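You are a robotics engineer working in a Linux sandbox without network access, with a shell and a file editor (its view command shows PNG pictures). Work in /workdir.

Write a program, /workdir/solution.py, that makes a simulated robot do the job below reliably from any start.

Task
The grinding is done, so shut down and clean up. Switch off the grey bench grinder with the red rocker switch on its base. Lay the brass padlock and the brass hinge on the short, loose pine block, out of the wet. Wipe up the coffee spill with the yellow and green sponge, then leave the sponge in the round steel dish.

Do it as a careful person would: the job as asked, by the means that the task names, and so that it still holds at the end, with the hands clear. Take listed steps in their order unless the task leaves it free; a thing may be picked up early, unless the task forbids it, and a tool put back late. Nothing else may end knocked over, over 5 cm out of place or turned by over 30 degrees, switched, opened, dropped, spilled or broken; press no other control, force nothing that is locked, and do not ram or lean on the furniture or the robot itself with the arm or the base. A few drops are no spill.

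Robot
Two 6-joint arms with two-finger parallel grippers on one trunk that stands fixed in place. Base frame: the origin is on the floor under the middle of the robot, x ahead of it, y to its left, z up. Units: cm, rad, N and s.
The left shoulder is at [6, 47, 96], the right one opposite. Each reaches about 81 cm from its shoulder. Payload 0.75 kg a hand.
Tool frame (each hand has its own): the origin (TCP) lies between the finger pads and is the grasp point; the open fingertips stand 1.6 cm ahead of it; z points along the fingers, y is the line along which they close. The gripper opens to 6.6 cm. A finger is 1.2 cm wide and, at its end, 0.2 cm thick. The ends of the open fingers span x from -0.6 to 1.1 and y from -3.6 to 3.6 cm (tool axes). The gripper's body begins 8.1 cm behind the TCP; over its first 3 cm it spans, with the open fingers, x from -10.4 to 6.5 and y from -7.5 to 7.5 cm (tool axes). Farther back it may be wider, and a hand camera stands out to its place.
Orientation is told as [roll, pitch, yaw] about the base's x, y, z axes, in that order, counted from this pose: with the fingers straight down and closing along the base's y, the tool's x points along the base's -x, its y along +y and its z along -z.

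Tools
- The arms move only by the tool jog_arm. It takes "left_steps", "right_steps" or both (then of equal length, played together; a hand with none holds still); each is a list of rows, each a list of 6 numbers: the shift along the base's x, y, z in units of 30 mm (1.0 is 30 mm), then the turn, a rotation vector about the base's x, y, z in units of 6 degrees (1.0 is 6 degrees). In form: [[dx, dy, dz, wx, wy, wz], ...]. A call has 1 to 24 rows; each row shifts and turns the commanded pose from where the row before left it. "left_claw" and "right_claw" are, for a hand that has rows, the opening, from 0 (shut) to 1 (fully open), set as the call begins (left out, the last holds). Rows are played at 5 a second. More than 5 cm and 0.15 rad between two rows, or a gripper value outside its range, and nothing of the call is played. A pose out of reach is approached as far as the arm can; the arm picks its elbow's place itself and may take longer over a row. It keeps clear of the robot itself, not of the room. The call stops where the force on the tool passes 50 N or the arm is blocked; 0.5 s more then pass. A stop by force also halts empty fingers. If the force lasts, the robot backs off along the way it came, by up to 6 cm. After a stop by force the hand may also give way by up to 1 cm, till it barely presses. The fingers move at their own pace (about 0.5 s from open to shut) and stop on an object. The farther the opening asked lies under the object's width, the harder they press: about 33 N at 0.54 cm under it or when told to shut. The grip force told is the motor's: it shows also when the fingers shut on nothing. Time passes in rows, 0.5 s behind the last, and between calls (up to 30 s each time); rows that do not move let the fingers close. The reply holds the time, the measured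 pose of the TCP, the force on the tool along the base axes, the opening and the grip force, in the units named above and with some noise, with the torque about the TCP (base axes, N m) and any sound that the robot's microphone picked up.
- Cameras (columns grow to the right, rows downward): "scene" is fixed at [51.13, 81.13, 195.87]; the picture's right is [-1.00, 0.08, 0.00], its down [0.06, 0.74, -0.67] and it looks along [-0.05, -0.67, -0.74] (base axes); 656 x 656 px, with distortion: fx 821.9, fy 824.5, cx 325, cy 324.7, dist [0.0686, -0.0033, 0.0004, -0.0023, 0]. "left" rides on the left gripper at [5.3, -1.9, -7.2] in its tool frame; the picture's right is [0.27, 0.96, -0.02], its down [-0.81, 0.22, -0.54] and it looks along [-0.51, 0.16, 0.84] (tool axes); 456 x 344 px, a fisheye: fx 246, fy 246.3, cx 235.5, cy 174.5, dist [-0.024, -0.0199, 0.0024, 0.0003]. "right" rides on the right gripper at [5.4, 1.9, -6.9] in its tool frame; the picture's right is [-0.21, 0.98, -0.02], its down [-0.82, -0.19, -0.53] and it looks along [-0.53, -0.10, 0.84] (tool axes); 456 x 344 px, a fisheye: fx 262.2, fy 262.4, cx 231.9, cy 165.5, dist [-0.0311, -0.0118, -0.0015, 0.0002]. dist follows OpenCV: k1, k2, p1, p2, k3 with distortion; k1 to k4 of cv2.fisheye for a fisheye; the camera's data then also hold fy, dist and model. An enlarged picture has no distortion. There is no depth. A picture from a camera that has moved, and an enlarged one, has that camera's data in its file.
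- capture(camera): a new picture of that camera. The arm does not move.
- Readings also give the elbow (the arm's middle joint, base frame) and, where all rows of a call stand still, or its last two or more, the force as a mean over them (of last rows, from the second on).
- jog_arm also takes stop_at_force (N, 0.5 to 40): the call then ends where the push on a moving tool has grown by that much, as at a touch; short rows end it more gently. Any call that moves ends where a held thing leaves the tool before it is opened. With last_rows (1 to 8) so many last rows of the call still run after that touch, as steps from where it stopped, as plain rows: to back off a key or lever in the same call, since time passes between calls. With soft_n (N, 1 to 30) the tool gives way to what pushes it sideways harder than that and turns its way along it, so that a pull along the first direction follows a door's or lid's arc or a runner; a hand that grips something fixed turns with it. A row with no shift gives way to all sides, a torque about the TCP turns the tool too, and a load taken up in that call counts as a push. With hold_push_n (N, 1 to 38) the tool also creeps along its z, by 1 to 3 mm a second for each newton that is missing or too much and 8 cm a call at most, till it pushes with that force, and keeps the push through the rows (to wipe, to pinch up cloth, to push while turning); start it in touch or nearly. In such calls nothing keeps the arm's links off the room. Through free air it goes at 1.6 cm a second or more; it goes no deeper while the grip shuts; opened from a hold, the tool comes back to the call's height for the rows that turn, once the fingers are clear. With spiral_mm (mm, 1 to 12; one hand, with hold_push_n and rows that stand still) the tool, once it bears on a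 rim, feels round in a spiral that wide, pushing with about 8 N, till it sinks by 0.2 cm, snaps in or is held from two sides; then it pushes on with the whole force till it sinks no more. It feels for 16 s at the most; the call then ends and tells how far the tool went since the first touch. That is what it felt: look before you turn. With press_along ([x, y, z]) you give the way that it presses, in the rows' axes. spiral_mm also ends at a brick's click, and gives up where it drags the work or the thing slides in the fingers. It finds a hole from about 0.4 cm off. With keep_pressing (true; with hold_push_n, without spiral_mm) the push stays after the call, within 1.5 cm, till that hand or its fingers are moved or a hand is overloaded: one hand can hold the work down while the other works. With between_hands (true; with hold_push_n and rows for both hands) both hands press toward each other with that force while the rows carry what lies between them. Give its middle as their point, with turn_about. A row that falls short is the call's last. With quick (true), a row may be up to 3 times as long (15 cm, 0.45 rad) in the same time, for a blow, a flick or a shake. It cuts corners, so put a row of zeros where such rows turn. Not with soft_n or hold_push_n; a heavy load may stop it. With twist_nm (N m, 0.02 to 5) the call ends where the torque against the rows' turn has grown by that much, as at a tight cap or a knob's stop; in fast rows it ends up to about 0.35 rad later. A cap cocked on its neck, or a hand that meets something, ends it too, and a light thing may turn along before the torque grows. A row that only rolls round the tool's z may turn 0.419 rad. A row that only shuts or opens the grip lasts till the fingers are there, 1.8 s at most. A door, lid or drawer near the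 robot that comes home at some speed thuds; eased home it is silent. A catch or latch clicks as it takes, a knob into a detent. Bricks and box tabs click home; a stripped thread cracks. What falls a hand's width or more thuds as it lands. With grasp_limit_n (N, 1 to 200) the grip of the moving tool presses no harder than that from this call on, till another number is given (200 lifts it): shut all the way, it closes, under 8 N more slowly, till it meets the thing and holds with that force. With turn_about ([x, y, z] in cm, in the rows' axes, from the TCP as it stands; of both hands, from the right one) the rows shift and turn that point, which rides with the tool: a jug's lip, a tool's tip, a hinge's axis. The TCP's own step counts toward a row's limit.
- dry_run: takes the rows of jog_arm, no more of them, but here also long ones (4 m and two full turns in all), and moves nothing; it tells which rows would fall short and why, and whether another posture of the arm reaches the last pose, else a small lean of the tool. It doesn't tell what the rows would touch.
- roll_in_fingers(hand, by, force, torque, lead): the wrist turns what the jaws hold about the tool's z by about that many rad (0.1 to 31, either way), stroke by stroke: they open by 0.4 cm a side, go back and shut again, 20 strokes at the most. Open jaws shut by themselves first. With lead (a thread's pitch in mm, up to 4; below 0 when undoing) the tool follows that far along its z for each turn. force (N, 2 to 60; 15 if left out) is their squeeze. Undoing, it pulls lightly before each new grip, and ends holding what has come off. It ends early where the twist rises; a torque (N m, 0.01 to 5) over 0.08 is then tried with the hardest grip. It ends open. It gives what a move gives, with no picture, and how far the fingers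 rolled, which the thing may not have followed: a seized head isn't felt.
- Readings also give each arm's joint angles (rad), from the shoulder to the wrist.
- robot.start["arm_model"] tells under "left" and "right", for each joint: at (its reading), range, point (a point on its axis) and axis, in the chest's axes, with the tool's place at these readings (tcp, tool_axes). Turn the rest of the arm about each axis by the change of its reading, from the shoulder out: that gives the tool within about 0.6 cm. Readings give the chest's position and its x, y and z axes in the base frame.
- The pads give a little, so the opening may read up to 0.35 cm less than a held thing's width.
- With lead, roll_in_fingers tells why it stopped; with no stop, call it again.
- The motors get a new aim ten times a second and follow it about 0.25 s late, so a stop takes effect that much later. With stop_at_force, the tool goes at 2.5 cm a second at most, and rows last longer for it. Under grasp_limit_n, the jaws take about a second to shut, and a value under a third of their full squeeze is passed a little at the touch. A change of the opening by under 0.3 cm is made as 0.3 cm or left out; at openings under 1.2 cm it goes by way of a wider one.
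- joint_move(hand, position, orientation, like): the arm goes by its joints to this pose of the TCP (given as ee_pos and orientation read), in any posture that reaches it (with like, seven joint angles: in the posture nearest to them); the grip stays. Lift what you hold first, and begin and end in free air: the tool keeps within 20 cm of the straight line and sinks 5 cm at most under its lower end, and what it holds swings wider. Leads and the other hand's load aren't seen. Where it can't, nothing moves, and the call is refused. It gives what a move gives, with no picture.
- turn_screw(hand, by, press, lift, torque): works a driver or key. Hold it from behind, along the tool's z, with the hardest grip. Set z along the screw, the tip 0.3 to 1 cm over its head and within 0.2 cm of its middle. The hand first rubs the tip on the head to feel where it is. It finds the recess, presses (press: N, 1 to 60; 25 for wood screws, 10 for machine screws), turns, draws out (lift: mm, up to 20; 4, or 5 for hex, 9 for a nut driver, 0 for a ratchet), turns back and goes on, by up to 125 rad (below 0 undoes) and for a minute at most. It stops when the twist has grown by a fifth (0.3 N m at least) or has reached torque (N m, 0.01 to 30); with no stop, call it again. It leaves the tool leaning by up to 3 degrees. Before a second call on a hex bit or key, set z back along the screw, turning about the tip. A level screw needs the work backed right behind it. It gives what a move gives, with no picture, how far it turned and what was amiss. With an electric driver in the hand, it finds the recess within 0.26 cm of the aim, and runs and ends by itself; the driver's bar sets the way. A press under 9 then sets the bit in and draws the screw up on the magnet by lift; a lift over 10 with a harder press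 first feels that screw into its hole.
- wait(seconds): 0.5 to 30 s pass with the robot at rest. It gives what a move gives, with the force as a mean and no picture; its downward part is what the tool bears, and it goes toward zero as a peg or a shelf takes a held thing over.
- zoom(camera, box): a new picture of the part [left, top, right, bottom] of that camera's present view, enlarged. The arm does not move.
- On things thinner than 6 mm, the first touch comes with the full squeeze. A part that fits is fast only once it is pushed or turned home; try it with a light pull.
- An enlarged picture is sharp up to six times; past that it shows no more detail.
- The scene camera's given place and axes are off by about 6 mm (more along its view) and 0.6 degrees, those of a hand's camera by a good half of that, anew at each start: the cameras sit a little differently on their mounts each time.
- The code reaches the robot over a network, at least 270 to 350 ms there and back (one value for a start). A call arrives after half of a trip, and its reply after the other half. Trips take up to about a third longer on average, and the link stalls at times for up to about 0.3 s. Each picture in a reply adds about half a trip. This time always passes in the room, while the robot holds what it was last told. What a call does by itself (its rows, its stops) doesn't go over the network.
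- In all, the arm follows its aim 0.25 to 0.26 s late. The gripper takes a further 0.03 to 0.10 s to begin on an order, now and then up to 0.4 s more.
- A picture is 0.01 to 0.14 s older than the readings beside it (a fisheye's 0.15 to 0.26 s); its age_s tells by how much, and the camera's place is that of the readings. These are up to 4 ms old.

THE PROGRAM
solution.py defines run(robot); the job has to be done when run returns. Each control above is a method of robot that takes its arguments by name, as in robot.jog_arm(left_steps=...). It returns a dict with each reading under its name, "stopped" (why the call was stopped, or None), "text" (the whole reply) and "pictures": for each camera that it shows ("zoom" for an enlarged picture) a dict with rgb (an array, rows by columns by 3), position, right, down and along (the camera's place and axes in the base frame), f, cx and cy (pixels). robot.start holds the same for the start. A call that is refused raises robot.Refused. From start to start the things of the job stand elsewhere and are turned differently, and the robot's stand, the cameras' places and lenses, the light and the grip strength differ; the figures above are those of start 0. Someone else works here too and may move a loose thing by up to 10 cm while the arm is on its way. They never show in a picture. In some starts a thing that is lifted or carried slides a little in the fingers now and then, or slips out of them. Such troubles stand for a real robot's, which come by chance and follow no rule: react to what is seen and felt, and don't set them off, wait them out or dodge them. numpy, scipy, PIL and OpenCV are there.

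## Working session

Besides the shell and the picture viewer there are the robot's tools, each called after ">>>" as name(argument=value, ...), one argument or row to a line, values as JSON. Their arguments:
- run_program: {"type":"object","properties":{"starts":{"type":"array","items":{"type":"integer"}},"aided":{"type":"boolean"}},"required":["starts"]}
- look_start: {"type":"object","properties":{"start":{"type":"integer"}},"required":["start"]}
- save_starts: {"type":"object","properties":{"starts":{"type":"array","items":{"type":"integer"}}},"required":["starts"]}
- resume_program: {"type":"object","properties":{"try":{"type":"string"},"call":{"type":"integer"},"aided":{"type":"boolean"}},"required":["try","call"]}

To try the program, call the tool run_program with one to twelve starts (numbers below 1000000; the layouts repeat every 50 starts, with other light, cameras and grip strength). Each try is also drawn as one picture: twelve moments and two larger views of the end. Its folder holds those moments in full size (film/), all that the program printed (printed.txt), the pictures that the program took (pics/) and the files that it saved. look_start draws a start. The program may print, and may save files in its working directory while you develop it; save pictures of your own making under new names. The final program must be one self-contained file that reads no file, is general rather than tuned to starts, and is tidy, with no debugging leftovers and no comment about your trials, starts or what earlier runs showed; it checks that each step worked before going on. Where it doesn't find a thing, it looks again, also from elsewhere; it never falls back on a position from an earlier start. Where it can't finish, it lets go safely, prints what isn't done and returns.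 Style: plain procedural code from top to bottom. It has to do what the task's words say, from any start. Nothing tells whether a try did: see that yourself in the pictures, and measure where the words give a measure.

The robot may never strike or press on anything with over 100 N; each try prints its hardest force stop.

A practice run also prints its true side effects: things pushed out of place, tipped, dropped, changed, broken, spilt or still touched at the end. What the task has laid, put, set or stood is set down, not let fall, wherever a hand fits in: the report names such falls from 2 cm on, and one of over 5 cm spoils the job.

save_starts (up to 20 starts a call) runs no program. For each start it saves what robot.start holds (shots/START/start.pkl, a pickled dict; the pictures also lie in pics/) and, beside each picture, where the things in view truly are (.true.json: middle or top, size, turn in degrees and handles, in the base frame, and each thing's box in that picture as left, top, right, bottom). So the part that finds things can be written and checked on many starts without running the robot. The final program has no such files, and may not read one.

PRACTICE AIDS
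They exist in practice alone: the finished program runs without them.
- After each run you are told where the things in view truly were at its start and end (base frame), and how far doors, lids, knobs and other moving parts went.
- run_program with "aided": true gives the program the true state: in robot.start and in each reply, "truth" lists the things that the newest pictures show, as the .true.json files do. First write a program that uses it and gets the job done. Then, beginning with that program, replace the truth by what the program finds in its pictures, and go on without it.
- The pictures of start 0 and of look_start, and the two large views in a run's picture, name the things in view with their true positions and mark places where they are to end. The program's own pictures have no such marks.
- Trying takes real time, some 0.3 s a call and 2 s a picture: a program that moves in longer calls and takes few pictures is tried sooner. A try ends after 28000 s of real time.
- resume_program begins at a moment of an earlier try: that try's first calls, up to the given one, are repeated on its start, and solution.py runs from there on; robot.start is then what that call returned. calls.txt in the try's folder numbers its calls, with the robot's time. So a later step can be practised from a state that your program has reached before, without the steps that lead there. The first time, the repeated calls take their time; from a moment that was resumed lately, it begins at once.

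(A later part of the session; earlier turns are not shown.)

```bash
cd /workdir && wc -l src/*.py && cat dev/mk.sh && cat src/1_head.py src/2_see.py
```

```text
  108 src/1_head.py
  259 src/2_see.py
  146 src/3_hand.py
  196 src/4_arm.py
  709 src/5_job.py
 1418 total
#!/bin/bash
# mk.sh [extra files]: solution.py = sources + dev hooks + extras; "mk.sh final" = sources only
cd /workdir
if [ "$1" = final ]; then cat src/[0-9]_*.py > solution.py; else cat src/[0-9]_*.py dev/hook.py "$@" > solution.py; fi
python3 -m py_compile solution.py && rm -rf __pycache__ && wc -l solution.py
"""Switch off the grinder, lay the brass parts on the block, wipe the spill, stow the sponge.

The scene camera gives a map of the bench. Each picture of a hand's camera is laid on the wood
grain of that map, which tells where the hand really is; all goals are given in the map's frame.
Lengths are in cm and angles in degrees.
"""
import cv2
import numpy as np
from scipy.optimize import least_squares
from scipy.spatial.transform import Rotation

BENCH = 86.0  # the height that the map gives to the bench top; the hands measure their own to it
MAP_MIDDLE, MAP_HALF = (55.0, 20.0), (42.0, 86.0)
HEIGHT = {'block': 4.4, 'plank': 4.4, 'sponge': 3.2, 'dish': 4.4, 'hinge': 0.2, 'padlock': 1.5,
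          'rocker': 2.8}
DISH_RIM, DISH_FOOT = 7.4, 5.5
SHOULDER = {'left': np.array([6.0, 47.0, 96.0]), 'right': np.array([6.0, -47.0, 96.0])}
DOWN = np.diag([-1.0, 1.0, -1.0])
UP = np.array([0.0, 0.0, 1.0])


# ---------------------------------------------------------------- geometry

def unit(angle):
    return np.array([np.cos(np.radians(angle)), np.sin(np.radians(angle)), 0.0])


def heading(vector):
    return np.degrees(np.arctan2(vector[1], vector[0]))


def wrap(angle, period=360):
    return (angle + period / 2) % period - period / 2


def ramp(value, low, high):
    return np.clip((value - low) / (high - low), 0, 1)


def apart(a, b):
    return float(np.hypot(a[0] - b[0], a[1] - b[1]))


def at(place, height):
    """The point that high over the bench at this place."""
    return np.array([place[0], place[1], BENCH + height])


def within(thing, place):
    """A place along and across a thing, from its middle."""
    offset = (np.asarray(place) - thing['place'])[..., :2]
    return offset @ np.array([unit(thing['yaw'])[:2], unit(thing['yaw'] + 90)[:2]]).T


def placed(thing, points):
    """Where points that are given about a thing lie on the map."""
    return Rotation.from_euler('z', thing['yaw'], degrees=True).apply(points) + thing['place']


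def facing(thing, way):
    """A thing that is alike at both ends, its yaw counted toward the end that points this way."""
    return dict(thing, yaw=way + wrap(thing['yaw'] - way, 180))


def in_reach(places):
    return np.min([np.linalg.norm(places - shoulder, axis=-1) for shoulder in SHOULDER.values()], 0) < 84


def camera_axes(pic):
    return np.array([pic['right'], pic['down'], pic['along']], float)


def project(pic, points):
    """The pixels at which a picture shows these points."""
    seen = (np.asarray(points, float) - pic['position']) @ camera_axes(pic).T
    x, y, z = seen[..., 0], seen[..., 1], seen[..., 2]
    if pic.get('model') == 'fisheye':
        k = pic['dist']
        radius = np.maximum(np.hypot(x, y), 1e-9)
        t = np.arctan2(radius, z)
        scale = t * np.polyval([k[3], k[2], k[1], k[0], 1], np.minimum(t * t, 2)) / radius
    else:
        scale = 1 / np.maximum(z, 1e-3)
    return np.stack([pic['cx'] + pic['f'] * x * scale,
                     pic['cy'] + pic.get('fy', pic['f']) * y * scale], -1)


def top_view(pic, middle, half, height, res):
    """A picture spread on a level plane: its colours, where it reaches, each pixel's place."""
    spans = [np.arange(-round(h * res), round(h * res) + 1) / res for h in np.broadcast_to(half, 2)]
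    x, y = np.meshgrid(middle[0] + spans[0], middle[1] + spans[1])
    places = np.dstack([x, y, np.full_like(x, BENCH + height)])
    pixels = project(pic, places).astype(np.float32)
    rgb = cv2.remap(pic['rgb'], pixels, None, cv2.INTER_LINEAR)
    shown = cv2.remap(pic['usable'], pixels, None, cv2.INTER_NEAREST) > 0
    return rgb, shown, places


def blur(image, sigma):
    return cv2.GaussianBlur(image.astype(np.float32), (0, 0), sigma)


def grow(mask, pixels):
    size = 2 * int(pixels) + 1
    disc = cv2.getStructuringElement(cv2.MORPH_ELLIPSE, (size, size))
    return cv2.dilate(mask.astype(np.uint8), disc) > 0


# ---------------------------------------------------------------- finding things in pictures

# The least score at which a fit is believed wherever it lies.
SURE = {'block': 0.85, 'plank': 0.8, 'sponge': 0.95, 'dish': 0.88, 'hinge': 0.8, 'padlock': 0.72}


def tints(rgb, wood):
    """Lightness, redness and yellowness, each as a logarithm against the bench's own colour."""
    log = np.log(rgb.astype(np.float32) + 6) - np.log(np.float32(wood) + 6)
    return log.mean(-1), log[..., 0] - log[..., 1], log[..., 1] - log[..., 2]


def bare_wood(rgb, wood):
    light, red, yellow = (blur(t, 1.5) for t in tints(rgb, wood))
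    return (light > -1.0) & (abs(red) < 0.09) & (abs(yellow) < 0.11) & (red + yellow > -0.15)


def likeness(name, light, red, yellow):
    """How well each pixel's colour suits the thing, from 0 to 1."""
    if name == 'sponge':
        return ramp(-red, 0.3, 0.55)
    if name == 'dish':
        return ramp(-red - yellow, 0.1, 0.22)
    if name in ('block', 'plank'):
        return ramp(yellow, 0.02, 0.12) * ramp(red, -0.2, -0.1) - ramp(-yellow, 0.08, 0.16)
    glare = ramp(light, 0.35, 0.5)
    return np.maximum(ramp(yellow, 0.1, 0.35) * ramp(red, -0.25, -0.15) * ramp(red, 0.45, 0.3), glare)


def features(pic, name, middle, half, res):
    """Edge directions and colour likeness in a top view at the height of the thing's top."""
    rgb, shown, places = top_view(pic, middle, half, HEIGHT[name], res)
    light, red, yellow = tints(rgb, pic['wood'])
    light, red, yellow = blur(light, res / 14), blur(red, res / 9), blur(yellow, res / 9)
    layers = np.dstack([light, 2 * red, 2 * yellow]) * (res / 8)
    gx, gy = cv2.Sobel(layers, -1, 1, 0), cv2.Sobel(layers, -1, 0, 1)
    xx, yy, xy = (gx * gx).sum(-1), (gy * gy).sum(-1), (gx * gy).sum(-1)
    strength = np.sqrt(xx + yy) + 1e-6
    weight = ~grow(~shown, res / 4) / (strength * (strength + 0.8))
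    colour = (likeness(name, light, red, yellow) - 0.4) * shown
    return np.dstack([(xx - yy) * weight, 2 * xy * weight, colour]).astype(np.float32), places


def oblong(length, width, z, corner=0.0):
    angles = np.radians([a + b for a in (0, 90, 180, 270) for b in (0, 45, 90)])
    signs = np.repeat([[1, 1], [-1, 1], [-1, -1], [1, -1]], 3, axis=0)
    outline = signs * (np.array([length, width]) / 2 - corner)
    outline = outline + corner * np.c_[np.cos(angles), np.sin(angles)]
    return np.c_[outline, np.full(12, z)][list(range(12)) + [0]]


def arc(radius, z, first=0, last=360, x=0.0):
    return np.array([radius * unit(a) + [x, 0, z] for a in np.arange(first, last + 1, 10)])


def shape(name):
    """The top and foot outlines of a thing's coloured body and its other edges.

    The origin lies under the place to grip it; the fingers close along y.
    """
    if name == 'block':
        return oblong(15, 9, 4.4), oblong(15, 9, 0), []
    if name == 'plank':
        return oblong(28, 6.6, 4.4), oblong(28, 6.6, 0), []
    if name == 'sponge':
        return oblong(9.35, 6.25, 3.2, 0.8), oblong(9.35, 6.25, 2.5, 0.8), []
    if name == 'dish':
        return arc(DISH_RIM, 4.4), arc(DISH_RIM, 4.3), []
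    if name == 'hinge':
        knuckle = [np.array([[-3.8, y, 0.35], [3.8, y, 0.35]]) for y in (-0.35, 0.35)]
        return oblong(7.6, 6.3, 0.2), oblong(7.6, 6.3, 0), knuckle
    shackle = [np.r_[[[1.8, -r, 0.75]], arc(r, 0.75, -90, 90, 3.0), [[1.8, r, 0.75]]]
               for r in (0.85, 1.45)]
    return oblong(3.6, 4, 1.5, 0.2), oblong(3.6, 4, 0, 0.2), shackle


def outline(name, thing):
    top, _, others = shape(name)
    return placed(thing, np.concatenate([top] + others))


def outside(name, thing, places):
    """How far places lie beyond the outline of a thing's body."""
    if name == 'dish':
        return np.linalg.norm(within(thing, places), axis=-1) - DISH_RIM
    return (abs(within(thing, places)) - shape(name)[0][:, :2].max(0)).max(-1)


def template(name, place, yaw, size, eye, res):
    """What features() gives for the thing at that place, as seen from the eye."""
    turn = Rotation.from_euler('z', yaw, degrees=True).as_matrix()
    eye = np.asarray(eye) - at(place, 0)

    def flat(points):
        rays = points * [size, size, 1] @ turn.T - eye
        return (eye + rays * (HEIGHT[name] - eye[2]) / rays[:, 2:])[:, :2] * res

    top, foot, others = shape(name)
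    hull = cv2.convexHull(flat(np.r_[top, foot]).astype(np.float32))[:, 0]
    lines = [flat(top), np.r_[hull, hull[:1]]] + [flat(line) for line in others]
    half = int(max(abs(line).max() for line in lines) + res + 2)
    image = np.zeros((2 * half + 1, 2 * half + 1, 3), np.float32)
    count = 0
    for line in lines:
        run = np.r_[0, np.cumsum(np.linalg.norm(np.diff(line, axis=0), axis=1))]
        points = np.c_[tuple(np.interp(np.arange(0, run[-1], 0.5), run, c) for c in line.T)]
        along = np.gradient(points, axis=0)
        angle = 2 * np.arctan2(along[:, 0], -along[:, 1])
        columns, rows = np.rint(points + half).astype(int).T
        np.add.at(image, (rows, columns, 0), np.cos(angle))
        np.add.at(image, (rows, columns, 1), np.sin(angle))
        count += len(points)
    image = blur(image * (1.5 / count), 0.8)
    inside = np.zeros(image.shape[:2], np.uint8)
    cv2.fillConvexPoly(inside, np.rint((hull + half) * 16).astype(np.int32), 1, shift=4)
    around = grow(inside, res) & (inside == 0)
    image[..., 2] = 0.5 * (inside / inside.sum() - around / around.sum())
    return image


def match(pic, name, middle, reach, yaws, sizes, res, count=1):
    """The best fits of a thing's shape within reach of a place, the best one first."""
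    models = [(yaw, size, template(name, middle, yaw, size, pic['position'], res))
              for yaw in yaws for size in sizes]
    margin = max(len(model[2]) for model in models) // 2
    fine = 2 if res < 8 else 1
    half = (np.rint(np.asarray(reach) * res) + margin) / res
    image, places = features(pic, name, middle, half, res * fine)
    if fine > 1:
        image, places = np.ascontiguousarray(blur(image, 1)[::2, ::2]), places[::2, ::2]
    scores = []
    for _, _, model in models:
        cut = margin - len(model) // 2
        part = image[cut:image.shape[0] - cut, cut:image.shape[1] - cut]
        scores.append(cv2.matchTemplate(part, model, cv2.TM_CCORR))
    places = places[margin:-margin, margin:-margin]
    best, which = np.where(in_reach(places), np.max(scores, 0), np.float32(-1)), np.argmax(scores, 0)
    fits = []
    for _ in range(count):
        row, column = np.unravel_index(best.argmax(), best.shape)
        yaw, size, _ = models[which[row, column]]
        fits.append({'place': at(places[row, column], 0), 'yaw': yaw,
                     'size': size, 'score': float(best[row, column])})
        cv2.circle(best, (int(column), int(row)), 8, -1, -1)
    return fits


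def all_yaws(name, step):
    return np.arange(0, {'dish': 1, 'padlock': 360}.get(name, 180), step)


def paint_mark(pic, block):
    """How clearly a block's top shows a blue-green mark in its middle and bare pine round it."""
    rgb, shown, places = top_view(pic, block['place'], 9, HEIGHT['block'], 4)
    light, red, _ = (blur(t, 1.5) for t in tints(rgb, pic['wood']))
    top, middle = ((abs(within(block, places)) < half).all(-1) for half in ((6.5, 3.5), (2, 2)))
    greener = (np.median(red[top]) - red) * (abs(light - np.median(light[top])) < 0.3) * shown
    return ramp(greener[middle].max() - np.percentile(greener[top & ~middle], 85), 0.06, 0.11)


def refine(pic, name, thing):
    """A closer fit of a thing that is roughly known."""
    res = 16 if name in ('hinge', 'padlock', 'sponge') else 8
    for reach, turn, growth in ((1.2, 4, 0.04), (0.4, 1.3, 0.02)):
        yaws = [0] if name == 'dish' else thing['yaw'] + turn * np.arange(-2, 3)
        sizes = thing['size'] + growth * np.arange(-1, 2)
        thing = match(pic, name, thing['place'], reach, yaws, sizes, res)[0]
    if name == 'block':
        thing['score'] += 0.2 * paint_mark(pic, thing)
    return thing


def find(pic, name, middle, reach, count=1):
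    """The closely fitted candidates for a thing within reach of a place, the best one first."""
    res = 2 if name in ('block', 'plank', 'dish') else 4
    rough = match(pic, name, middle, reach, all_yaws(name, 10), [1.0], res, count)
    return sorted((refine(pic, name, fit) for fit in rough), key=lambda fit: -fit['score'])


def oddness(pic, name, thing):
    """How far a fit is from a yellowish thing that lies free on wood, from 0 to 1."""
    rgb, shown, places = top_view(pic, thing['place'], 12, HEIGHT[name], 6)
    light, red, yellow = (blur(t, 0.7) for t in tints(rgb, pic['wood']))
    beyond = outside(name, thing, places)
    wood = (light > -1) & (abs(red) < 0.14) & (abs(yellow - 0.12) < 0.24) | ~shown
    return max(ramp(wood[(beyond > 1) & (beyond < 2.5)].mean(), 0.65, 0.35),
               ramp(np.median(red[beyond < -0.3]), 0.06, 0.16))


def search(pic, name, middle=MAP_MIDDLE, reach=MAP_HALF):
    """The believable fits of a thing anywhere in a wide area, the best one first."""
    fits = find(pic, name, middle, reach, 7)
    if name in ('block', 'hinge', 'padlock'):
        fits = [dict(fit, score=fit['score'] - 0.3 * oddness(pic, name, fit)) for fit in fits]
    return sorted((fit for fit in fits if fit['score'] > SURE[name]), key=lambda fit: -fit['score'])


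def green_change(first, second):
    """The share of the sponge's green that shows in only one of two pictures from one place."""
    both = ~grow((first['usable'] & second['usable']) == 0, 3)
    a, b = (both & (tints(blur(pic['rgb'], 2), first['wood'])[1] < -0.45) for pic in (first, second))
    return (~grow(a == b, 2)).sum() / max((a | b).sum(), 500)


def blobs(mask, res, least, most):
    """The connected parts of a mask with an area between these bounds."""
    count, labels, stats, _ = cv2.connectedComponentsWithStats(mask.astype(np.uint8))
    return [labels == k for k in range(1, count) if least < stats[k, 4] / res ** 2 < most]


def find_rocker(pic, middle, half):
    """The middle of the small red patch that is set in grey, or None."""
    res = 8
    rgb, shown, places = top_view(pic, middle, half, HEIGHT['rocker'], res)
    _, red, yellow = (blur(t, 0.8) for t in tints(rgb, pic['wood']))
    best, best_score = None, 0.25
    for blob in blobs(shown & (red > 0.28), res, 0.3, 16):
        around = grow(blob, res) & ~grow(blob, res / 2) & shown
        grey = np.mean((red + yellow)[around] < -0.1)
        score = ramp(grey, 0, 0.4) * min(np.percentile((red - yellow)[blob], 80), 1)
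        place = places[blob].mean(0)
        if score > best_score and min(apart(place, s) for s in SHOULDER.values()) < 90:
            best, best_score = place, score
    return best


def find_spill(pic, middle=MAP_MIDDLE, half=MAP_HALF):
    """The places that the brown puddle covers, its highlights included, or None."""
    res = 4
    rgb, shown, places = top_view(pic, middle, half, 0, res)
    light, red, yellow = (blur(t, 0.7) for t in tints(rgb, pic['wood']))
    brownness = red + 0.4 * yellow
    brown = (brownness > 0.3) & (red > 0.1) & (light < -0.25)
    glint = (red + yellow < -0.15) & (light > 0.1) & grow(brown, 4 * res)
    wet = ~grow(~grow((brown | glint) & shown & in_reach(places), 1), 1)
    bare = bare_wood(rgb, pic['wood'])
    best, best_score = None, 0.3
    for blob in blobs(grow(~grow(~wet, 2), 2), res, 12, 200):
        around = grow(blob, 2 * res) & ~grow(blob, res)
        score = np.where(shown, bare, 0.7)[around].mean() * ramp(np.percentile(brownness[blob], 85), 0.2, 0.7)
        if score > best_score:
            best, best_score = places[grow(blob, 2) & wet], score
    return best


def still_wet(pic, spill):
    """The places in and round the former spill that are browner than the bench about them."""
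    res, half = 4, 14
    rgb, shown, places = top_view(pic, spill.mean(0), half, 0, res)
    former = np.zeros(shown.shape, bool)
    columns, rows = np.clip(np.rint((spill - places[0, 0])[:, :2] * res), 0, 2 * half * res).astype(int).T
    former[rows, columns] = True
    light, red, yellow = (blur(t, 1) for t in tints(rgb, pic['wood']))
    around = shown & grow(former, 4 * res) & ~grow(former, 2 * res)
    light, red, yellow = (t - np.median(t[around]) for t in (light, red, yellow))
    brown = (red + 0.4 * yellow > 0.14) & (red > 0.05) & (light < -0.08)
    return places[grow(former, 1.5 * res) & shown & brown]
```

```bash
cd /workdir && cat src/3_hand.py src/4_arm.py
```

```text
# ---------------------------------------------------------------- where the hands really are

TIP = np.array([0.25, 0.0, 1.6])  # the middle of the fingers' ends, in tool axes
FINGER_EDGE = np.array([[-0.6, 0, 0.4], [-0.35, 0, 1.6], [0.85, 0, 1.6], [0.85, 0.15, 1.6],
                        [1.5, 1.4, -1.4]])  # what the camera sees of a finger; y from its pad


def read_pose(reply, hand):
    """The TCP's place and the tool's axes as the motors tell them."""
    axes = Rotation.from_euler('xyz', reply[hand + '_orientation']).as_matrix() @ DOWN
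    return np.array(reply[hand + '_ee_pos'], float), axes


def corrected(pose, error):
    """The fingertips' place and the tool's axes on the map, for a pose that the motors tell."""
    place, axes = pose
    return place + axes @ TIP + error[3:], Rotation.from_rotvec(error[:3]).as_matrix() @ axes


def hand_pose(rig, hand):
    return corrected(read_pose(rig['reply'], hand), rig[hand]['error'])


def posed(pic, tip, axes):
    """A hand's picture, given about its fingertips in tool axes, with the hand at this pose."""
    right, down, along = camera_axes(pic) @ axes.T
    return dict(pic, position=tip + axes @ pic['position'], right=right, down=down, along=along)


def camera_mount(start, hand):
    """The hand camera's given place and axes, about the fingertips and in tool axes."""
    pic = start['pictures'][hand]
    place, axes = read_pose(start, hand)
    right, down, along = camera_axes(pic) @ axes
    return {'position': (pic['position'] - place) @ axes - TIP,
            'right': right, 'down': down, 'along': along}


def camera_seat(pic, lightness, gap):
    """The camera's true place on the hand, from the outline of the dark, open fingers."""
    edge = np.concatenate([np.linspace(a, b, 2 + int(6 * np.linalg.norm(b - a)))[1:]
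                           for a, b in zip(FINGER_EDGE, FINGER_EDGE[1:])]) + [0, gap / 2, 0]
    points, outward = [], []
    for side in (1, -1):
        points.append(edge * [1, side, 1] - TIP)
        along = np.gradient(project(pic, points[-1]), axis=0)
        outward.append(side * along[:, ::-1] * [1, -1] / np.linalg.norm(along, axis=1)[:, None])
    points, outward = np.concatenate(points), np.concatenate(outward)
    shift = np.zeros(3)
    for step, width in ((0.12, 3.0), (0.06, 1.5), (0.02, 1.0)):
        shifts = shift + step * np.mgrid[-8:9, -8:9, -8:9].reshape(3, -1).T
        pixels = project(pic, points + shifts[:, None])
        outer, inner = (cv2.remap(lightness, (pixels + w * outward).astype(np.float32), None,
                                  cv2.INTER_LINEAR) for w in (width, -width))
        shift = shifts[np.argmax(((outer - inner) / (outer + inner + 60)).mean(1))]
    return pic['position'] - shift


def clear_of_fingers(pic, gap):
    """The part of a hand's picture that lies within the lens' circle and beside the fingers."""
    usable = np.zeros(pic['rgb'].shape[:2], np.uint8)
    cv2.circle(usable, (round(pic['cx']), round(pic['cy'])), round(0.52 * usable.shape[1]), 1, -1)
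    finger = np.r_[FINGER_EDGE, [[2.1, 2.6, -4.5], [0, 4, -8], [-3, 0, -8], [-1.3, 0, -3]]]
    for side in (1, -1):
        outline = project(pic, (finger + [0, gap / 2, 0]) * [1, side, 1] - TIP)
        cv2.fillPoly(usable, [np.rint(outline).astype(np.int32)], 0)
    return cv2.erode(usable, np.ones((5, 5), np.uint8))


def wood_colour(rgb):
    """The bench's colour, from pixels of which most show the bench."""
    warm = rgb[(rgb[:, 0] > 1.12 * rgb[:, 2]) & (rgb[:, 0] > 60)]
    if len(warm) < 20:
        return None
    return np.median(warm[warm[:, 0] >= np.percentile(warm[:, 0], 30)], 0)


def grain(pic, middle, half, res):
    """The fine pattern of the bare bench in a top view, where it shows, and the pixels' places."""
    rgb, shown, places = top_view(pic, middle, half, 0, res)
    bare = ~grow(~(shown & bare_wood(rgb, pic['wood'])), 2)
    light = np.log(rgb.sum(2, dtype=np.float32) + 12) * bare
    fine, coarse = (blur(light, s) / (blur(bare, s) + 1e-6) for s in (0.9, 5))
    return np.clip((fine - coarse) * bare, -0.08, 0.08), bare, places


def register(chart, pic, pose, guess):
    """The error of a hand's read pose that lays its picture on the map, or None."""
    res, patch = 8, 16
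    tip, axes = corrected(pose, guess)
    middle = tip - 4 * axes[:, 0]
    known, known_bare, places = grain(chart, middle, 22, res)
    error = guess
    for reach in (40, 12, 6):
        view = posed(pic, *corrected(pose, error))
        seen, seen_bare, _ = grain(view, middle, 22, res)
        padded = np.pad(known, reach)
        worth = (cv2.blur(np.float32(seen_bare), (2 * patch,) * 2) > 0.7) & grow(known_bare, reach)
        spots, found = [], []
        for row, column in np.argwhere(worth[patch:-patch:12, patch:-patch:12]) * 12:
            wide = 2 * (patch + reach)
            scores = cv2.matchTemplate(padded[row:row + wide, column:column + wide],
                                       seen[row:row + 2 * patch, column:column + 2 * patch],
                                       cv2.TM_CCOEFF_NORMED)
            _, score, _, peak = cv2.minMaxLoc(scores)
            if score > 0.45:
                spots.append(places[row + patch, column + patch])
                found.append(spots[-1] + [(peak[0] - reach) / res, (peak[1] - reach) / res, 0])
        if len(spots) < 10:
            return None
        pixels = project(view, spots)

        def misfit(trial):
            misses = project(posed(pic, *corrected(pose, trial)), found) - pixels
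            return np.r_[misses.ravel(), (trial - guess) * np.repeat([150, 5], 3)]

        for scale in (reach / 3, 1.5):
            error = least_squares(misfit, error, loss='cauchy', f_scale=scale).x
    agreeing = np.linalg.norm(misfit(error)[:-6].reshape(-1, 2), axis=1) < 2.5
    needed = min(40, 12 + np.linalg.norm((error - guess) * np.repeat([250, 10], 3)))
    sound = agreeing.sum() >= needed and agreeing.mean() > 0.55 and np.linalg.norm(error[:3]) < 0.2
    return error if sound else None


def locate_hand(rig, hand, shot):
    """Lay a hand's picture on the map and keep what it tells of the hand's pose."""
    arm, gap = rig[hand], rig['reply'][hand + '_finger_gap']
    pic = dict(shot, **arm['mount'])
    axes = camera_axes(shot).T @ camera_axes(pic)
    pose = shot['position'] - axes @ (pic['position'] + TIP), axes
    if gap > 6.5:
        arm['open views'].append(shot['rgb'].max(2))
        arm['seat'] = camera_seat(pic, np.mean(arm['open views'], 0, dtype=np.float32), gap)
    pic['position'] = arm['seat']
    pic['usable'] = clear_of_fingers(pic, gap)
    tip, axes = corrected(pose, arm['error'])
    rgb, shown, _ = top_view(posed(pic, tip, axes), tip, 22, 0, 2)
    charted = top_view(rig['map'], tip, 22, 0, 2)[0]
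    wood = wood_colour(rgb[shown & bare_wood(charted, rig['map']['wood'])])
    pic['wood'] = arm['wood'] = arm.get('wood', rig['map']['wood']) if wood is None else wood
    error = register(rig['bare map'], pic, pose, arm['error'])
    if error is not None:
        arm['error'] = error
    return dict(posed(pic, *corrected(pose, arm['error'])), located=error is not None)


# ---------------------------------------------------------------- moving the arms

WRIST = 20.0  # from the wrist's middle to the TCP
FULL_STRETCH = 59.3  # the farthest that the wrist works from the shoulder
TRAVEL = 11.0  # the fingertips' height over the bench between two places
# How far friction keeps each joint behind its aim, in rad; the shoulder's is for a full stretch.
FRICTION_LAG = np.array([2.2, 22, 0, 8, 2.2, 3.2, 3.5]) / 1000


def tool_axes(yaw, lean=0.0, side=0.0):
    """Fingers down and closing across yaw, then their tips leant toward yaw and to its left."""
    return Rotation.from_euler('ZXY', [yaw, side, -lean], degrees=True).as_matrix() @ DOWN


def bearing(hand, place):
    return heading(place - SHOULDER[hand])


def uncorrected(rig, hand, tip, axes):
    """What the motors have to read for the hand to be at this pose on the map."""
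    error = rig[hand]['error']
    axes = Rotation.from_rotvec(-error[:3]).as_matrix() @ axes
    return tip - error[3:] - axes @ TIP, axes


def stretch(rig, hand, tip, axes):
    place, axes = uncorrected(rig, hand, tip, axes)
    return np.linalg.norm(place - WRIST * axes[:, 2] - SHOULDER[hand])


def drawn_in(rig, hand, tip, axes, most):
    """A place, shifted toward the shoulder as far as it takes to keep the stretch under a bound."""
    for _ in range(3):
        tip = tip - max(0, stretch(rig, hand, tip, axes) - most) * unit(bearing(hand, tip))
    return tip


def about_shoulder(hand, place, axes):
    """A pose as radius, bearing, height, yaw against the bearing, lean and side lean."""
    yaw, side, pitch = Rotation.from_matrix(axes @ DOWN).as_euler('ZXY', degrees=True)
    way = bearing(hand, place)
    return np.array([apart(place, SHOULDER[hand]), way, place[2], wrap(yaw - way), -pitch, side])


def rows_between(hand, first, last, step):
    """Rows that swing the hand round its shoulder from one read pose to another."""
    first, last = about_shoulder(hand, *first), about_shoulder(hand, *last)
    for count in range(2, 300):
        way = np.linspace(first, last, count)
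        places = [SHOULDER[hand] * [1, 1, 0] + w[0] * unit(w[1]) + w[2] * UP for w in way]
        axes = Rotation.from_matrix([tool_axes(w[1] + w[3], w[4], w[5]) for w in way])
        shifts, turns = np.diff(places, axis=0), (axes[1:] * axes[:-1].inv()).as_rotvec()
        if max(np.linalg.norm(shifts, axis=1)) <= step and max(np.linalg.norm(turns, axis=1)) <= 0.12:
            break
    return np.c_[shifts / 3, np.degrees(turns) / 6]


def joint_rows(rig, hand, angles):
    """For each joint, the row that moves the hand as turning that joint does, per rad."""
    model = rig['robot'].start['arm_model'][hand]
    points, axes = np.vstack([model['point'], model['tcp']]), np.array(model['axis'])
    for k in reversed(range(len(axes))):
        turn = Rotation.from_rotvec(axes[k] * (angles[k] - model['at'][k]))
        points[k:], axes[k:] = turn.apply(points[k:] - points[k]) + points[k], turn.apply(axes[k:])
    return np.c_[np.cross(axes, points[-1] - points[:-1]) / 3, np.degrees(axes) / 6]


def lead_joints(rig, hand, rows):
    """The rows with the lead added that each joint needs against friction where it turns back."""
    angles, lead = np.array(rig['reply'][hand + '_joint angles']), rig[hand]['lead']
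    basis, resting, led = joint_rows(rig, hand, angles), angles, []
    for row in rows:
        angles = angles + np.clip(np.linalg.lstsq(basis.T, row, rcond=1e-3)[0], -0.4, 0.4)
        moving, before, earlier = abs(angles - resting) > FRICTION_LAG / 10, lead, basis
        basis = joint_rows(rig, hand, angles)
        lag = FRICTION_LAG * [1, (np.sin(angles[1] + 0.2) + np.sin(angles[1] + angles[3])) / 2, 1, 1, 1, 1, 1]
        lead = np.where(moving, np.sign(angles - resting) * lag, lead)
        resting = np.where(moving, angles, resting)
        turning, row = (lead - before) @ earlier, row + lead @ (basis - earlier)
        led += [turning, row] if np.linalg.norm(turning) > 0.15 else [turning + row]
    rig[hand]['lead'] = lead
    return np.array(led).tolist()


def jog(rig, hand, rows, claw=None):
    """Play rows with one hand; tells whether they ran to their end."""
    options = {} if claw is None else {hand + '_claw': claw}
    for first in range(0, len(rows), 24):
        rig['reply'] = rig['robot'].jog_arm(**{hand + '_steps': rows[first:first + 24]}, **options)
        rig['clicks'] += 'click' in rig['reply']['text']
        if rig['reply']['stopped']:
            rig[hand]['lead'] = np.zeros(7)
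            return False
    return True


def set_claw(rig, hand, claw):
    for _ in range(3):
        if jog(rig, hand, [[0.0] * 6] * 3, claw):
            break


def finger_gap(rig, hand):
    return rig['reply'][hand + '_finger_gap']


def finger_force(rig, hand):
    return rig['reply'][hand + '_finger_force']


def move(rig, hand, tip, axes=None, step=3.5, claw=None):
    """One move of the fingertips toward a place on the map; the soft arm ends a little off it."""
    axes = hand_pose(rig, hand)[1] if axes is None else axes
    goal = uncorrected(rig, hand, drawn_in(rig, hand, tip, axes, FULL_STRETCH + 0.6), axes)
    for _ in range(4):
        rows = rows_between(hand, read_pose(rig['reply'], hand), goal, step)
        if jog(rig, hand, lead_joints(rig, hand, rows) + [[0.0] * 6], claw):
            return True
        # A soft thing that shifts in the grip is told as having left it while the fingers still press.
        if 'left the tool' not in rig['reply']['text'] or finger_force(rig, hand) < 1.5:
            break
    return False


def settle(rig, hand, tip, axes, tolerance=0.15, step=3.5):
    """Move, then make up for what the arm falls short; tells whether it came near the place."""
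    for _ in range(5):
        if not move(rig, hand, tip, axes, step):
            return False
        miss = np.linalg.norm((hand_pose(rig, hand)[0] - tip) * [1, 1, 0.5])
        if miss < tolerance:
            break
    return miss < 1.0


def rise(rig, hand, height=TRAVEL):
    """Lift the hand, and draw it in as far as its reach requires."""
    tip, axes = hand_pose(rig, hand)
    if tip[2] < BENCH + height - 1:
        move(rig, hand, drawn_in(rig, hand, at(tip, height), axes, FULL_STRETCH), step=2)


def park(rig, hand):
    """Put the hand beside the trunk, where it hides nothing from the scene camera."""
    place = np.array([9.0, np.sign(SHOULDER[hand][1]) * 21, 108.5])
    if apart(hand_pose(rig, hand)[0], place) > 5:
        rise(rig, hand)
        move(rig, hand, place, tool_axes(bearing(hand, place)))


def look(rig, hand):
    """A new picture of the hand's camera, laid on the map."""
    return locate_hand(rig, hand, rig['robot'].capture(camera=hand)['pictures'][hand])


def pinhole(pic):
    return np.array([[pic['f'], 0, pic['cx']], [0, pic['f'], pic['cy']], [0, 0, 1]]) @ camera_axes(pic)


def scene_picture(rig):
    """A sharp picture of the whole scene, joined from four enlarged quarters."""
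    scene = rig['robot'].start['pictures']['scene']
    rows, columns = scene['rgb'].shape[:2]
    chart = {key: np.array(scene[key]) for key in ('position', 'right', 'down', 'along')}
    chart.update(f=2 * scene['f'], cx=2 * scene['cx'], cy=2 * scene['cy'],
                 rgb=np.zeros((2 * rows, 2 * columns, 3), np.uint8),
                 usable=np.zeros((2 * rows, 2 * columns), np.uint8))
    for left, top in ((0, 0), (0.48, 0), (0, 0.48), (0.48, 0.48)):
        box = np.array([left, top, left + 0.52, top + 0.52]) * [columns, rows, columns, rows]
        tile = rig['robot'].zoom(camera='scene', box=box.astype(int).tolist())['pictures']['zoom']
        layers = np.dstack([tile['rgb'], np.full(tile['rgb'].shape[:2], 255, np.uint8)])
        layers = cv2.warpPerspective(layers, pinhole(chart) @ np.linalg.inv(pinhole(tile)),
                                     (2 * columns, 2 * rows), flags=cv2.INTER_CUBIC)
        whole = ~grow(layers[..., 3] < 255, 2)
        chart['rgb'][whole], chart['usable'][whole] = layers[whole, :3], 1
    rgb, shown, _ = top_view(chart, (50, 20), (22, 70), 0, 2)
    chart['wood'] = wood_colour(rgb[shown])
    return chart


def survey(rig):
    for hand in SHOULDER:
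        park(rig, hand)
    rig['map'] = scene_picture(rig)


def new_rig(robot):
    rig = {'robot': robot, 'reply': robot.start, 'clicks': 0, 'things': {},
           'hidden': {'padlock': [], 'hinge': [], 'sponge': []}}
    for hand in SHOULDER:
        mount = camera_mount(robot.start, hand)
        rig[hand] = {'mount': mount, 'seat': mount['position'], 'open views': [],
                     'error': np.zeros(6), 'lead': np.zeros(7)}
    return rig
```

```bash
cd /workdir && sed -n 1,360p src/5_job.py
```

```text
# ---------------------------------------------------------------- picking and placing

OPENING = {'padlock': 0.9, 'hinge': 0.42, 'sponge': 1.0, 'dish': 0.5}
HELD_GAP = {'padlock': (3.0, 4.8), 'hinge': (0.25, 1.0), 'dish': (0.15, 1.2)}
LEAN = {'padlock': 30, 'hinge': 25, 'sponge': 20}  # a leant hand stays back from what stands beyond
# Where the fingertips go along a thing, and the hand's yaw against it.
GRIPS = {'padlock': [(0, 0), (0, 180)], 'hinge': [(0, 0), (0, 180)],
         'sponge': [(-1.2, 0), (1.2, 180)]}


def nearer_hand(place):
    return min(SHOULDER, key=lambda hand: apart(place, SHOULDER[hand]))


def same_place(one, other):
    return apart(one['place'], other['place']) < 0.8


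def raised(pic, height):
    """A picture in which things that lie this high are found as if they lay on the bench."""
    return dict(pic, position=pic['position'] - height * UP)


def without(pic, name, thing):
    """A picture with a known thing blanked out."""
    top = shape(name)[0] * [1.06, 1.06, 1]
    pixels = project(pic, placed(thing, np.r_[top, top * [1, 1, 0]]))
    usable = pic['usable'].copy()
    cv2.fillConvexPoly(usable, cv2.convexHull(np.rint(pixels).astype(np.int32)), 0)
    return dict(pic, usable=usable)


def list_things(chart, known):
    """The things on a map, each one where the larger ones leave room, and the map without them."""
    things = {}
    for name in ('sponge', 'dish', 'plank', 'block', 'hinge', 'padlock'):
        fits = [refine(chart, name, known[name])] if name in known else []
        fits = [fit for fit in fits if fit['score'] > SURE[name] - 0.2 and same_place(fit, known[name])]
        fits = fits or search(chart, name)
        if fits:
            things[name] = fits[0]
            chart = without(chart, name, fits[0])
    return things, chart


def take_stock(rig):
    survey(rig)
    rig['things'], rig['bare map'] = list_things(rig['map'], rig['things'])


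def search_bench(rig):
    """Pictures of the whole bench from the hands' cameras."""
    pictures = []
    for hand, ways in (('left', (-60, -40, -20, 10, 40)), ('right', (45, 25, 5))):
        rise(rig, hand)
        for way in ways:
            tip = at(SHOULDER[hand] + 28 * unit(way), 22)
            move(rig, hand, tip, tool_axes(way, 0), claw=1)
            pictures.append(dict(look(rig, hand), middle=tip + 14 * unit(way)))
        park(rig, hand)
    return pictures


def look_over(rig, place):
    """A picture of a place from the nearer hand, which goes away again."""
    hand = nearer_hand(place)
    way = bearing(hand, place)
    rise(rig, hand)
    move(rig, hand, at(place - 6 * unit(way), 13), tool_axes(way, 15), claw=1)
    pic = look(rig, hand)
    park(rig, hand)
    return pic


def locate(rig, name):
    """A thing as the map shows it, or else as the hands' cameras find it, or None."""
    if name not in rig['things']:
        fits = [fit for pic in search_bench(rig) for fit in search(pic, name, pic['middle'], 22)]
        if fits:
            rig['things'][name] = max(fits, key=lambda fit: fit['score'])
    return rig['things'].get(name)


def spot(pic, name, thing):
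    """The best fit of a thing in a picture, where it was last seen or up to a hand's width off."""
    fits = [refine(pic, name, thing)] + find(pic, name, thing['place'], 11, 2)
    best = max(fits, key=lambda fit: fit['score'] - 0.008 * apart(fit['place'], thing['place']))
    best['yaw'] = thing['yaw'] + wrap(best['yaw'] - thing['yaw'], 360 if name == 'padlock' else 180)
    return best


def strain(rig, hand, tip, yaw, lean):
    """How near a pose takes the arm to the ends of its reach and of its wrist's roll."""
    return (3 * max(0, stretch(rig, hand, tip, tool_axes(yaw, lean)) - FULL_STRETCH + 1)
            + 0.2 * max(0, abs(wrap(yaw - bearing(hand, tip))) - 135))


def crowding(rig, hand, tip, axes, gap, aim=None):
    """How deep the fingers or the camera would reach into a tall thing other than the one aimed at."""
    finger = np.array([TIP, [1.5, 1.4, -1.4], [2.5, 3.0, -3.2]]) + [0, gap / 2, 0]
    parts = np.r_[finger - TIP, finger * [1, -1, 1] - TIP, [rig[hand]['seat']]] @ axes.T + tip
    sizes = np.r_[[0.4] * 6, 1.8]
    depths = [sizes - np.maximum(outside(name, thing, parts), parts[:, 2] - BENCH - HEIGHT[name])
              for name, thing in rig['things'].items() if name != aim and HEIGHT[name] > 3]
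    return np.max(depths, initial=-9)


def grip_pose(thing, grip):
    """The fingertips' place and the hand's yaw for this grip on a thing."""
    return thing['place'] + grip[0] * unit(thing['yaw']), thing['yaw'] + grip[1]


def gripped_thing(tip, yaw, grip):
    """Where a thing lies that the fingertips hold with this grip."""
    return {'place': tip - grip[0] * unit(yaw - grip[1]), 'yaw': yaw - grip[1]}


def grip_cost(rig, hand, name, grip, lean):
    """Low for a grip within easy reach that keeps the hand's bulk off the things that stand tall."""
    place, yaw = grip_pose(rig['things'][name], grip)
    poses, forward, low = [(place, yaw)], 15, 0.3
    if name == 'sponge':
        poses = [(place + ahead * unit(yaw), yaw + turn) for ahead in (-4, 2.5) for turn in (-6, 6)]
        forward, low = heading(2 * rig['things']['dish']['place'] + rig['spill'].mean(0) - 3 * place), 1.3
    depth = max(crowding(rig, hand, at(tip, low), tool_axes(way, lean), 6.6 * OPENING[name], name)
                for tip, way in poses)
    return (max(strain(rig, hand, at(tip, 4), way, lean) for tip, way in poses) + 5 * max(0, depth + 0.3)
            + 0.15 * abs(lean - LEAN[name]) - np.cos(np.radians(yaw - forward)))


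def grip_costs(rig, hand, name):
    return {(grip, lean): grip_cost(rig, hand, name, grip, lean)
            for grip in GRIPS[name] for lean in range(-20, 41, 5)}


def best_hand(rig, name, target):
    """The hand that takes a thing most easily and still reaches the place that it goes to."""
    goal = at(rig['things'][target]['place'], 6)
    return min(SHOULDER, key=lambda hand: min(grip_costs(rig, hand, name).values())
               + strain(rig, hand, goal + 2 * unit(bearing(hand, goal)), bearing(hand, goal), 35)
               + 0.05 * apart(goal, SHOULDER[hand]))


def creep(rig, hand, contact, way, axes, early=1.0, late=0.6, give=0.4):
    """Step along a line till something clicks or holds the hand up; tells whether it was held up."""
    lag, clicks = 0.0, rig['clicks']
    for _ in range(40):
        before = (hand_pose(rig, hand)[0] - contact) @ way
        if before > late or lag > (give if before > -early else 2.2) or rig['clicks'] != clicks:
            break
        if not move(rig, hand, contact + (before + 0.3) * way, axes):
            break
        gain = (hand_pose(rig, hand)[0] - contact) @ way - before
        lag = 0.0 if gain > 0.18 else lag + 0.3 - gain
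    return lag > 0


def holds(rig, hand):
    return finger_gap(rig, hand) > 0.12 and finger_force(rig, hand) > 1.5


def holds_well(rig, hand, name):
    least, most = HELD_GAP[name]
    return holds(rig, hand) and least < finger_gap(rig, hand) < most


def hover_over(rig, hand, name):
    """Bring the open hand over a thing, following it if it is moved; gives grip and lean, or None."""
    thing, chosen, stayed = rig['things'][name], None, False
    for _ in range(6):
        costs = grip_costs(rig, hand, name)
        near = stayed and costs[chosen] < min(costs.values()) + 2
        chosen = chosen if near else min(costs, key=costs.get)
        place, yaw = grip_pose(thing, chosen[0])
        axes = tool_axes(yaw, chosen[1])
        if near:
            settle(rig, hand, at(place - 1.5 * unit(yaw), 5.5), axes, 0.4)
        else:
            move(rig, hand, at(place - 3 * unit(yaw) - 3 * unit(bearing(hand, place)), 9), axes, claw=1)
        seen = spot(look(rig, hand), name, thing)
        if seen['score'] < SURE[name] - 0.1:
            return None
        stayed = apart(seen['place'], thing['place']) < 1.5 and abs(seen['yaw'] - thing['yaw']) < 12
        thing = rig['things'][name] = seen
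        if near and stayed:
            return chosen
    return None


def beside_sponge(sponge, lean, side, depth, clearance, turn, height=1.3):
    """The pose with one finger this far past the sponge's near end and this far off its side."""
    yaw = sponge['yaw']
    edge = sponge['place'] + (depth - 4.7) * unit(yaw) + side * (3.2 + clearance) * unit(yaw + 90)
    yaw = yaw + side * turn
    return at(edge - 0.6 * unit(yaw) - side * 3.3 * unit(yaw + 90), height), tool_axes(yaw, lean)


def square_sponge(rig, hand, sponge, lean):
    """Nudge the sponge's near end with both fingers, which fixes where that end lies; or None."""
    settle(rig, hand, *beside_sponge(sponge, lean, 1, -1.4, 0.1, 0, 4.5), 0.4, step=2)
    settle(rig, hand, *beside_sponge(sponge, lean, 1, -1.4, 0.1, 0), 0.3, step=1.5)
    seen = spot(look(rig, hand), 'sponge', sponge)
    if seen['score'] < 0.4 or apart(seen['place'], sponge['place']) > 1.6:
        return None
    sponge = dict(sponge, place=sponge['place'] + within(sponge, seen['place'])[1] * unit(sponge['yaw'] + 90))
    set_claw(rig, hand, 0.6)
    settle(rig, hand, *beside_sponge(sponge, lean, 1, 0.9, 0.1, 0), 0.3, step=1)
    sponge['place'] += (within(sponge, hand_pose(rig, hand)[0])[0] + 5.3) * unit(sponge['yaw'])
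    move(rig, hand, *beside_sponge(sponge, lean, 1, -0.6, 0.1, 0), step=2)
    set_claw(rig, hand, 1)
    return sponge


def grip_sponge(rig, hand, grip, lean):
    """Slip the fingers on from the sponge's end one by one, for it is nearly as wide as they open."""
    sponge = dict(rig['things']['sponge'], yaw=grip_pose(rig['things']['sponge'], grip)[1])
    side = np.copysign(1, wrap(sponge['yaw'] - bearing(hand, sponge['place'])))
    for first in (1.1, 1.3, 0.9):
        seen = square_sponge(rig, hand, sponge, lean)
        if seen is None:
            return False
        move(rig, hand, *beside_sponge(seen, lean, side, -0.4, 0.55, -16), step=2)
        settle(rig, hand, *beside_sponge(seen, lean, side, first, 0.55, -16), step=2)
        for stage in ((first, -0.15, -16), (first, -0.5, 4), (2.6, -0.4, 4)):
            move(rig, hand, *beside_sponge(seen, lean, side, *stage), step=1)
        depth = 0.7
        for push in range(4):
            sponge = rig['things']['sponge'] = spot(look(rig, hand), 'sponge', seen)
            before, depth = depth, within(sponge, hand_pose(rig, hand)[0])[0] + 5.3
            if not before + 0.3 < depth < 3.5:
                break
            move(rig, hand, *beside_sponge(sponge, lean, side, min(depth + 2, 4.3), 0.1, 0), step=1)
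        if depth > 2.9:
            set_claw(rig, hand, 0.55)
            if finger_force(rig, hand) > 4:
                return True
            set_claw(rig, hand, 1)
        tip, axes = hand_pose(rig, hand)
        move(rig, hand, tip + (max(depth, 0) + 2) * unit(heading(axes[:, 0])), step=1)
        sponge = spot(look(rig, hand), 'sponge', sponge)
    return False


def grip_brass(rig, hand, name, grip, lean):
    """Shut the fingers on the padlock's body or on the hinge's knuckle."""
    thing = rig['things'][name]
    place, yaw = grip_pose(thing, grip)
    axes = tool_axes(yaw, lean)
    set_claw(rig, hand, OPENING[name])
    settle(rig, hand, at(place, max(HEIGHT[name] + 1, 2)), axes, 0.2, step=1.5)
    seen = refine(look(rig, hand), name, thing)
    if seen['score'] < 0.7 * thing['score']:
        return False
    floor = 0.55 * abs(np.sin(np.radians(lean))) + (HEIGHT[name] if name == 'hinge' else 0)
    creep(rig, hand, at(grip_pose(seen, grip)[0], floor), -UP, axes, late=0.6 if name == 'hinge' else -0.3)
    set_claw(rig, hand, 0)
    if holds_well(rig, hand, name):
        return True
    set_claw(rig, hand, max(OPENING[name], min(1, (finger_gap(rig, hand) + 1.8) / 6.6)))
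    return False


def pick(rig, hand, name):
    """Grip a thing on the bench; gives how it lies in the hand and where it was taken, or None."""
    chosen = hover_over(rig, hand, name)
    if chosen is None:
        return None
    if not (grip_sponge(rig, hand, *chosen) if name == 'sponge' else grip_brass(rig, hand, name, *chosen)):
        return None
    thing, (tip, axes) = rig['things'].pop(name), hand_pose(rig, hand)
    rig[hand]['taken'] = name, tip, axes
    return {'grip': (within(thing, tip)[0], 0) if name == 'sponge' else chosen[0], 'lean': chosen[1],
            'height': tip[2] - BENCH, 'home': (tip, axes)}


def look_past(rig, hand, name, held):
    """A picture of the hand's camera without the thing that the hand holds."""
    pic = look(rig, hand)
    tip, axes = hand_pose(rig, hand)
    return without(pic, name, gripped_thing(tip - held['height'] * UP, heading(-axes[:, 0]), held['grip']))


def pose_on_block(rig, hand, name, held):
    """The place, yaw and lean that lay a brass part on the block's free half, or its far one."""
    block = rig['things']['block']
    way, taken = rig.get('free end', (bearing(hand, block['place']), 0))
    block = facing(block, way)
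    options = []
    for yaw in block['yaw'] + np.arange(0, 360, 15):
        edges = within(block, outline(name, gripped_thing(block['place'], yaw, held['grip'])))
        (back, right), (front, left) = edges.min(0), edges.max(0)
        along = max(6.2 - front, taken + 1 - back)
        place = placed(block, [min(along, 5.3), -(left + right) / 4, 0])
        bulk = front - back + 3 * max(0, along - 5.3) + max(0, (left - right) / 2 - 3.8)
        for more in (-10, -5, 0, 5, 10, 15, 20):
            lean = held['lean'] + more
            cost = (strain(rig, hand, at(place, HEIGHT['block'] + 2), yaw, lean) + 0.15 * abs(more)
                    + bulk - np.cos(np.radians(yaw - bearing(hand, place))))
            options.append((cost, place, yaw, lean))
    return min(options, key=lambda option: option[0])[1:]


def pose_in_dish(rig, hand, name, held):
    """The place, yaw and lean that lay the sponge in the middle of the dish."""
    middle = rig['things']['dish']['place']
    place, yaw = grip_pose({'place': middle, 'yaw': bearing(hand, middle) - held['grip'][1]}, held['grip'])
    return place, yaw, min(held['lean'] + np.arange(0, 25, 2),
                           key=lambda lean: strain(rig, hand, at(place, 4), yaw, lean) + 0.15 * lean)


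def target_stayed(rig, hand, name, held, target):
    """Whether the block or the dish under the hand still lies where it did; notes it if it moved."""
    known = rig['things'][target]
    fits = [spot(pic, target, known) for pic in (look_past(rig, hand, name, held), scene_picture(rig))]
    best = max(fits, key=lambda fit: fit['score'])
    if best['score'] > SURE[target] and not same_place(best, known):
        rig['things'][target] = best
        rig['bare map'] = without(rig['bare map'], target, best)
        return False
    return any(fit['score'] > 0.4 and same_place(fit, known) for fit in fits)


def put(rig, hand, name, held, target):
    """Carry a held thing to the block or the dish and set it down, or back if that is not found."""
    plan, floor = (pose_on_block, HEIGHT['block']) if target == 'block' else (pose_in_dish, 0.3)
    height = held['height'] + HEIGHT[target] + 2.2
    for _ in range(4):
        known = rig['things'][target]
        place, yaw, lean = plan(rig, hand, name, held)
        rise(rig, hand, height + 1.5)
        if holds(rig, hand):
            settle(rig, hand, at(place, height), tool_axes(yaw, lean), 0.5, step=2.5)
        if not holds(rig, hand):
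            return
        stayed = target_stayed(rig, hand, name, held, target)
        if rig['things'][target] is not known:
            continue
        # A place that the arm hides is trusted once a clear view has shown the thing there again.
        if stayed or any(same_place(known, hidden) for hidden in rig['hidden'][name]):
            if set_down(rig, hand, name, at(place, held['height'] + floor), tool_axes(yaw, lean)):
                return let_go(rig, hand, name)
        rig['hidden'][name].append(known)
        rise(rig, hand, height + 1)
        move(rig, hand, at(held['home'][0], height), held['home'][1], step=2.5)
        rig['things'][target] = spot(scene_picture(rig), target, known)
        if rig['things'][target]['score'] < SURE[target]:
            break
    set_down(rig, hand, name, *held['home'])
    let_go(rig, hand, name)


def set_down(rig, hand, name, tip, axes):
    """Lower a held thing to where it should rest; tells whether something bears it there."""
    settle(rig, hand, at(tip, hand_pose(rig, hand)[0][2] - BENCH), axes, 0.3, step=2.5)
    move(rig, hand, tip + 1.8 * UP, axes, step=1.2)
    soft = name == 'sponge'
    return creep(rig, hand, tip, -UP, axes, early=1.4, late=0.1 if soft else 1.2) or soft


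def sponge_clings(rig, hand):
```

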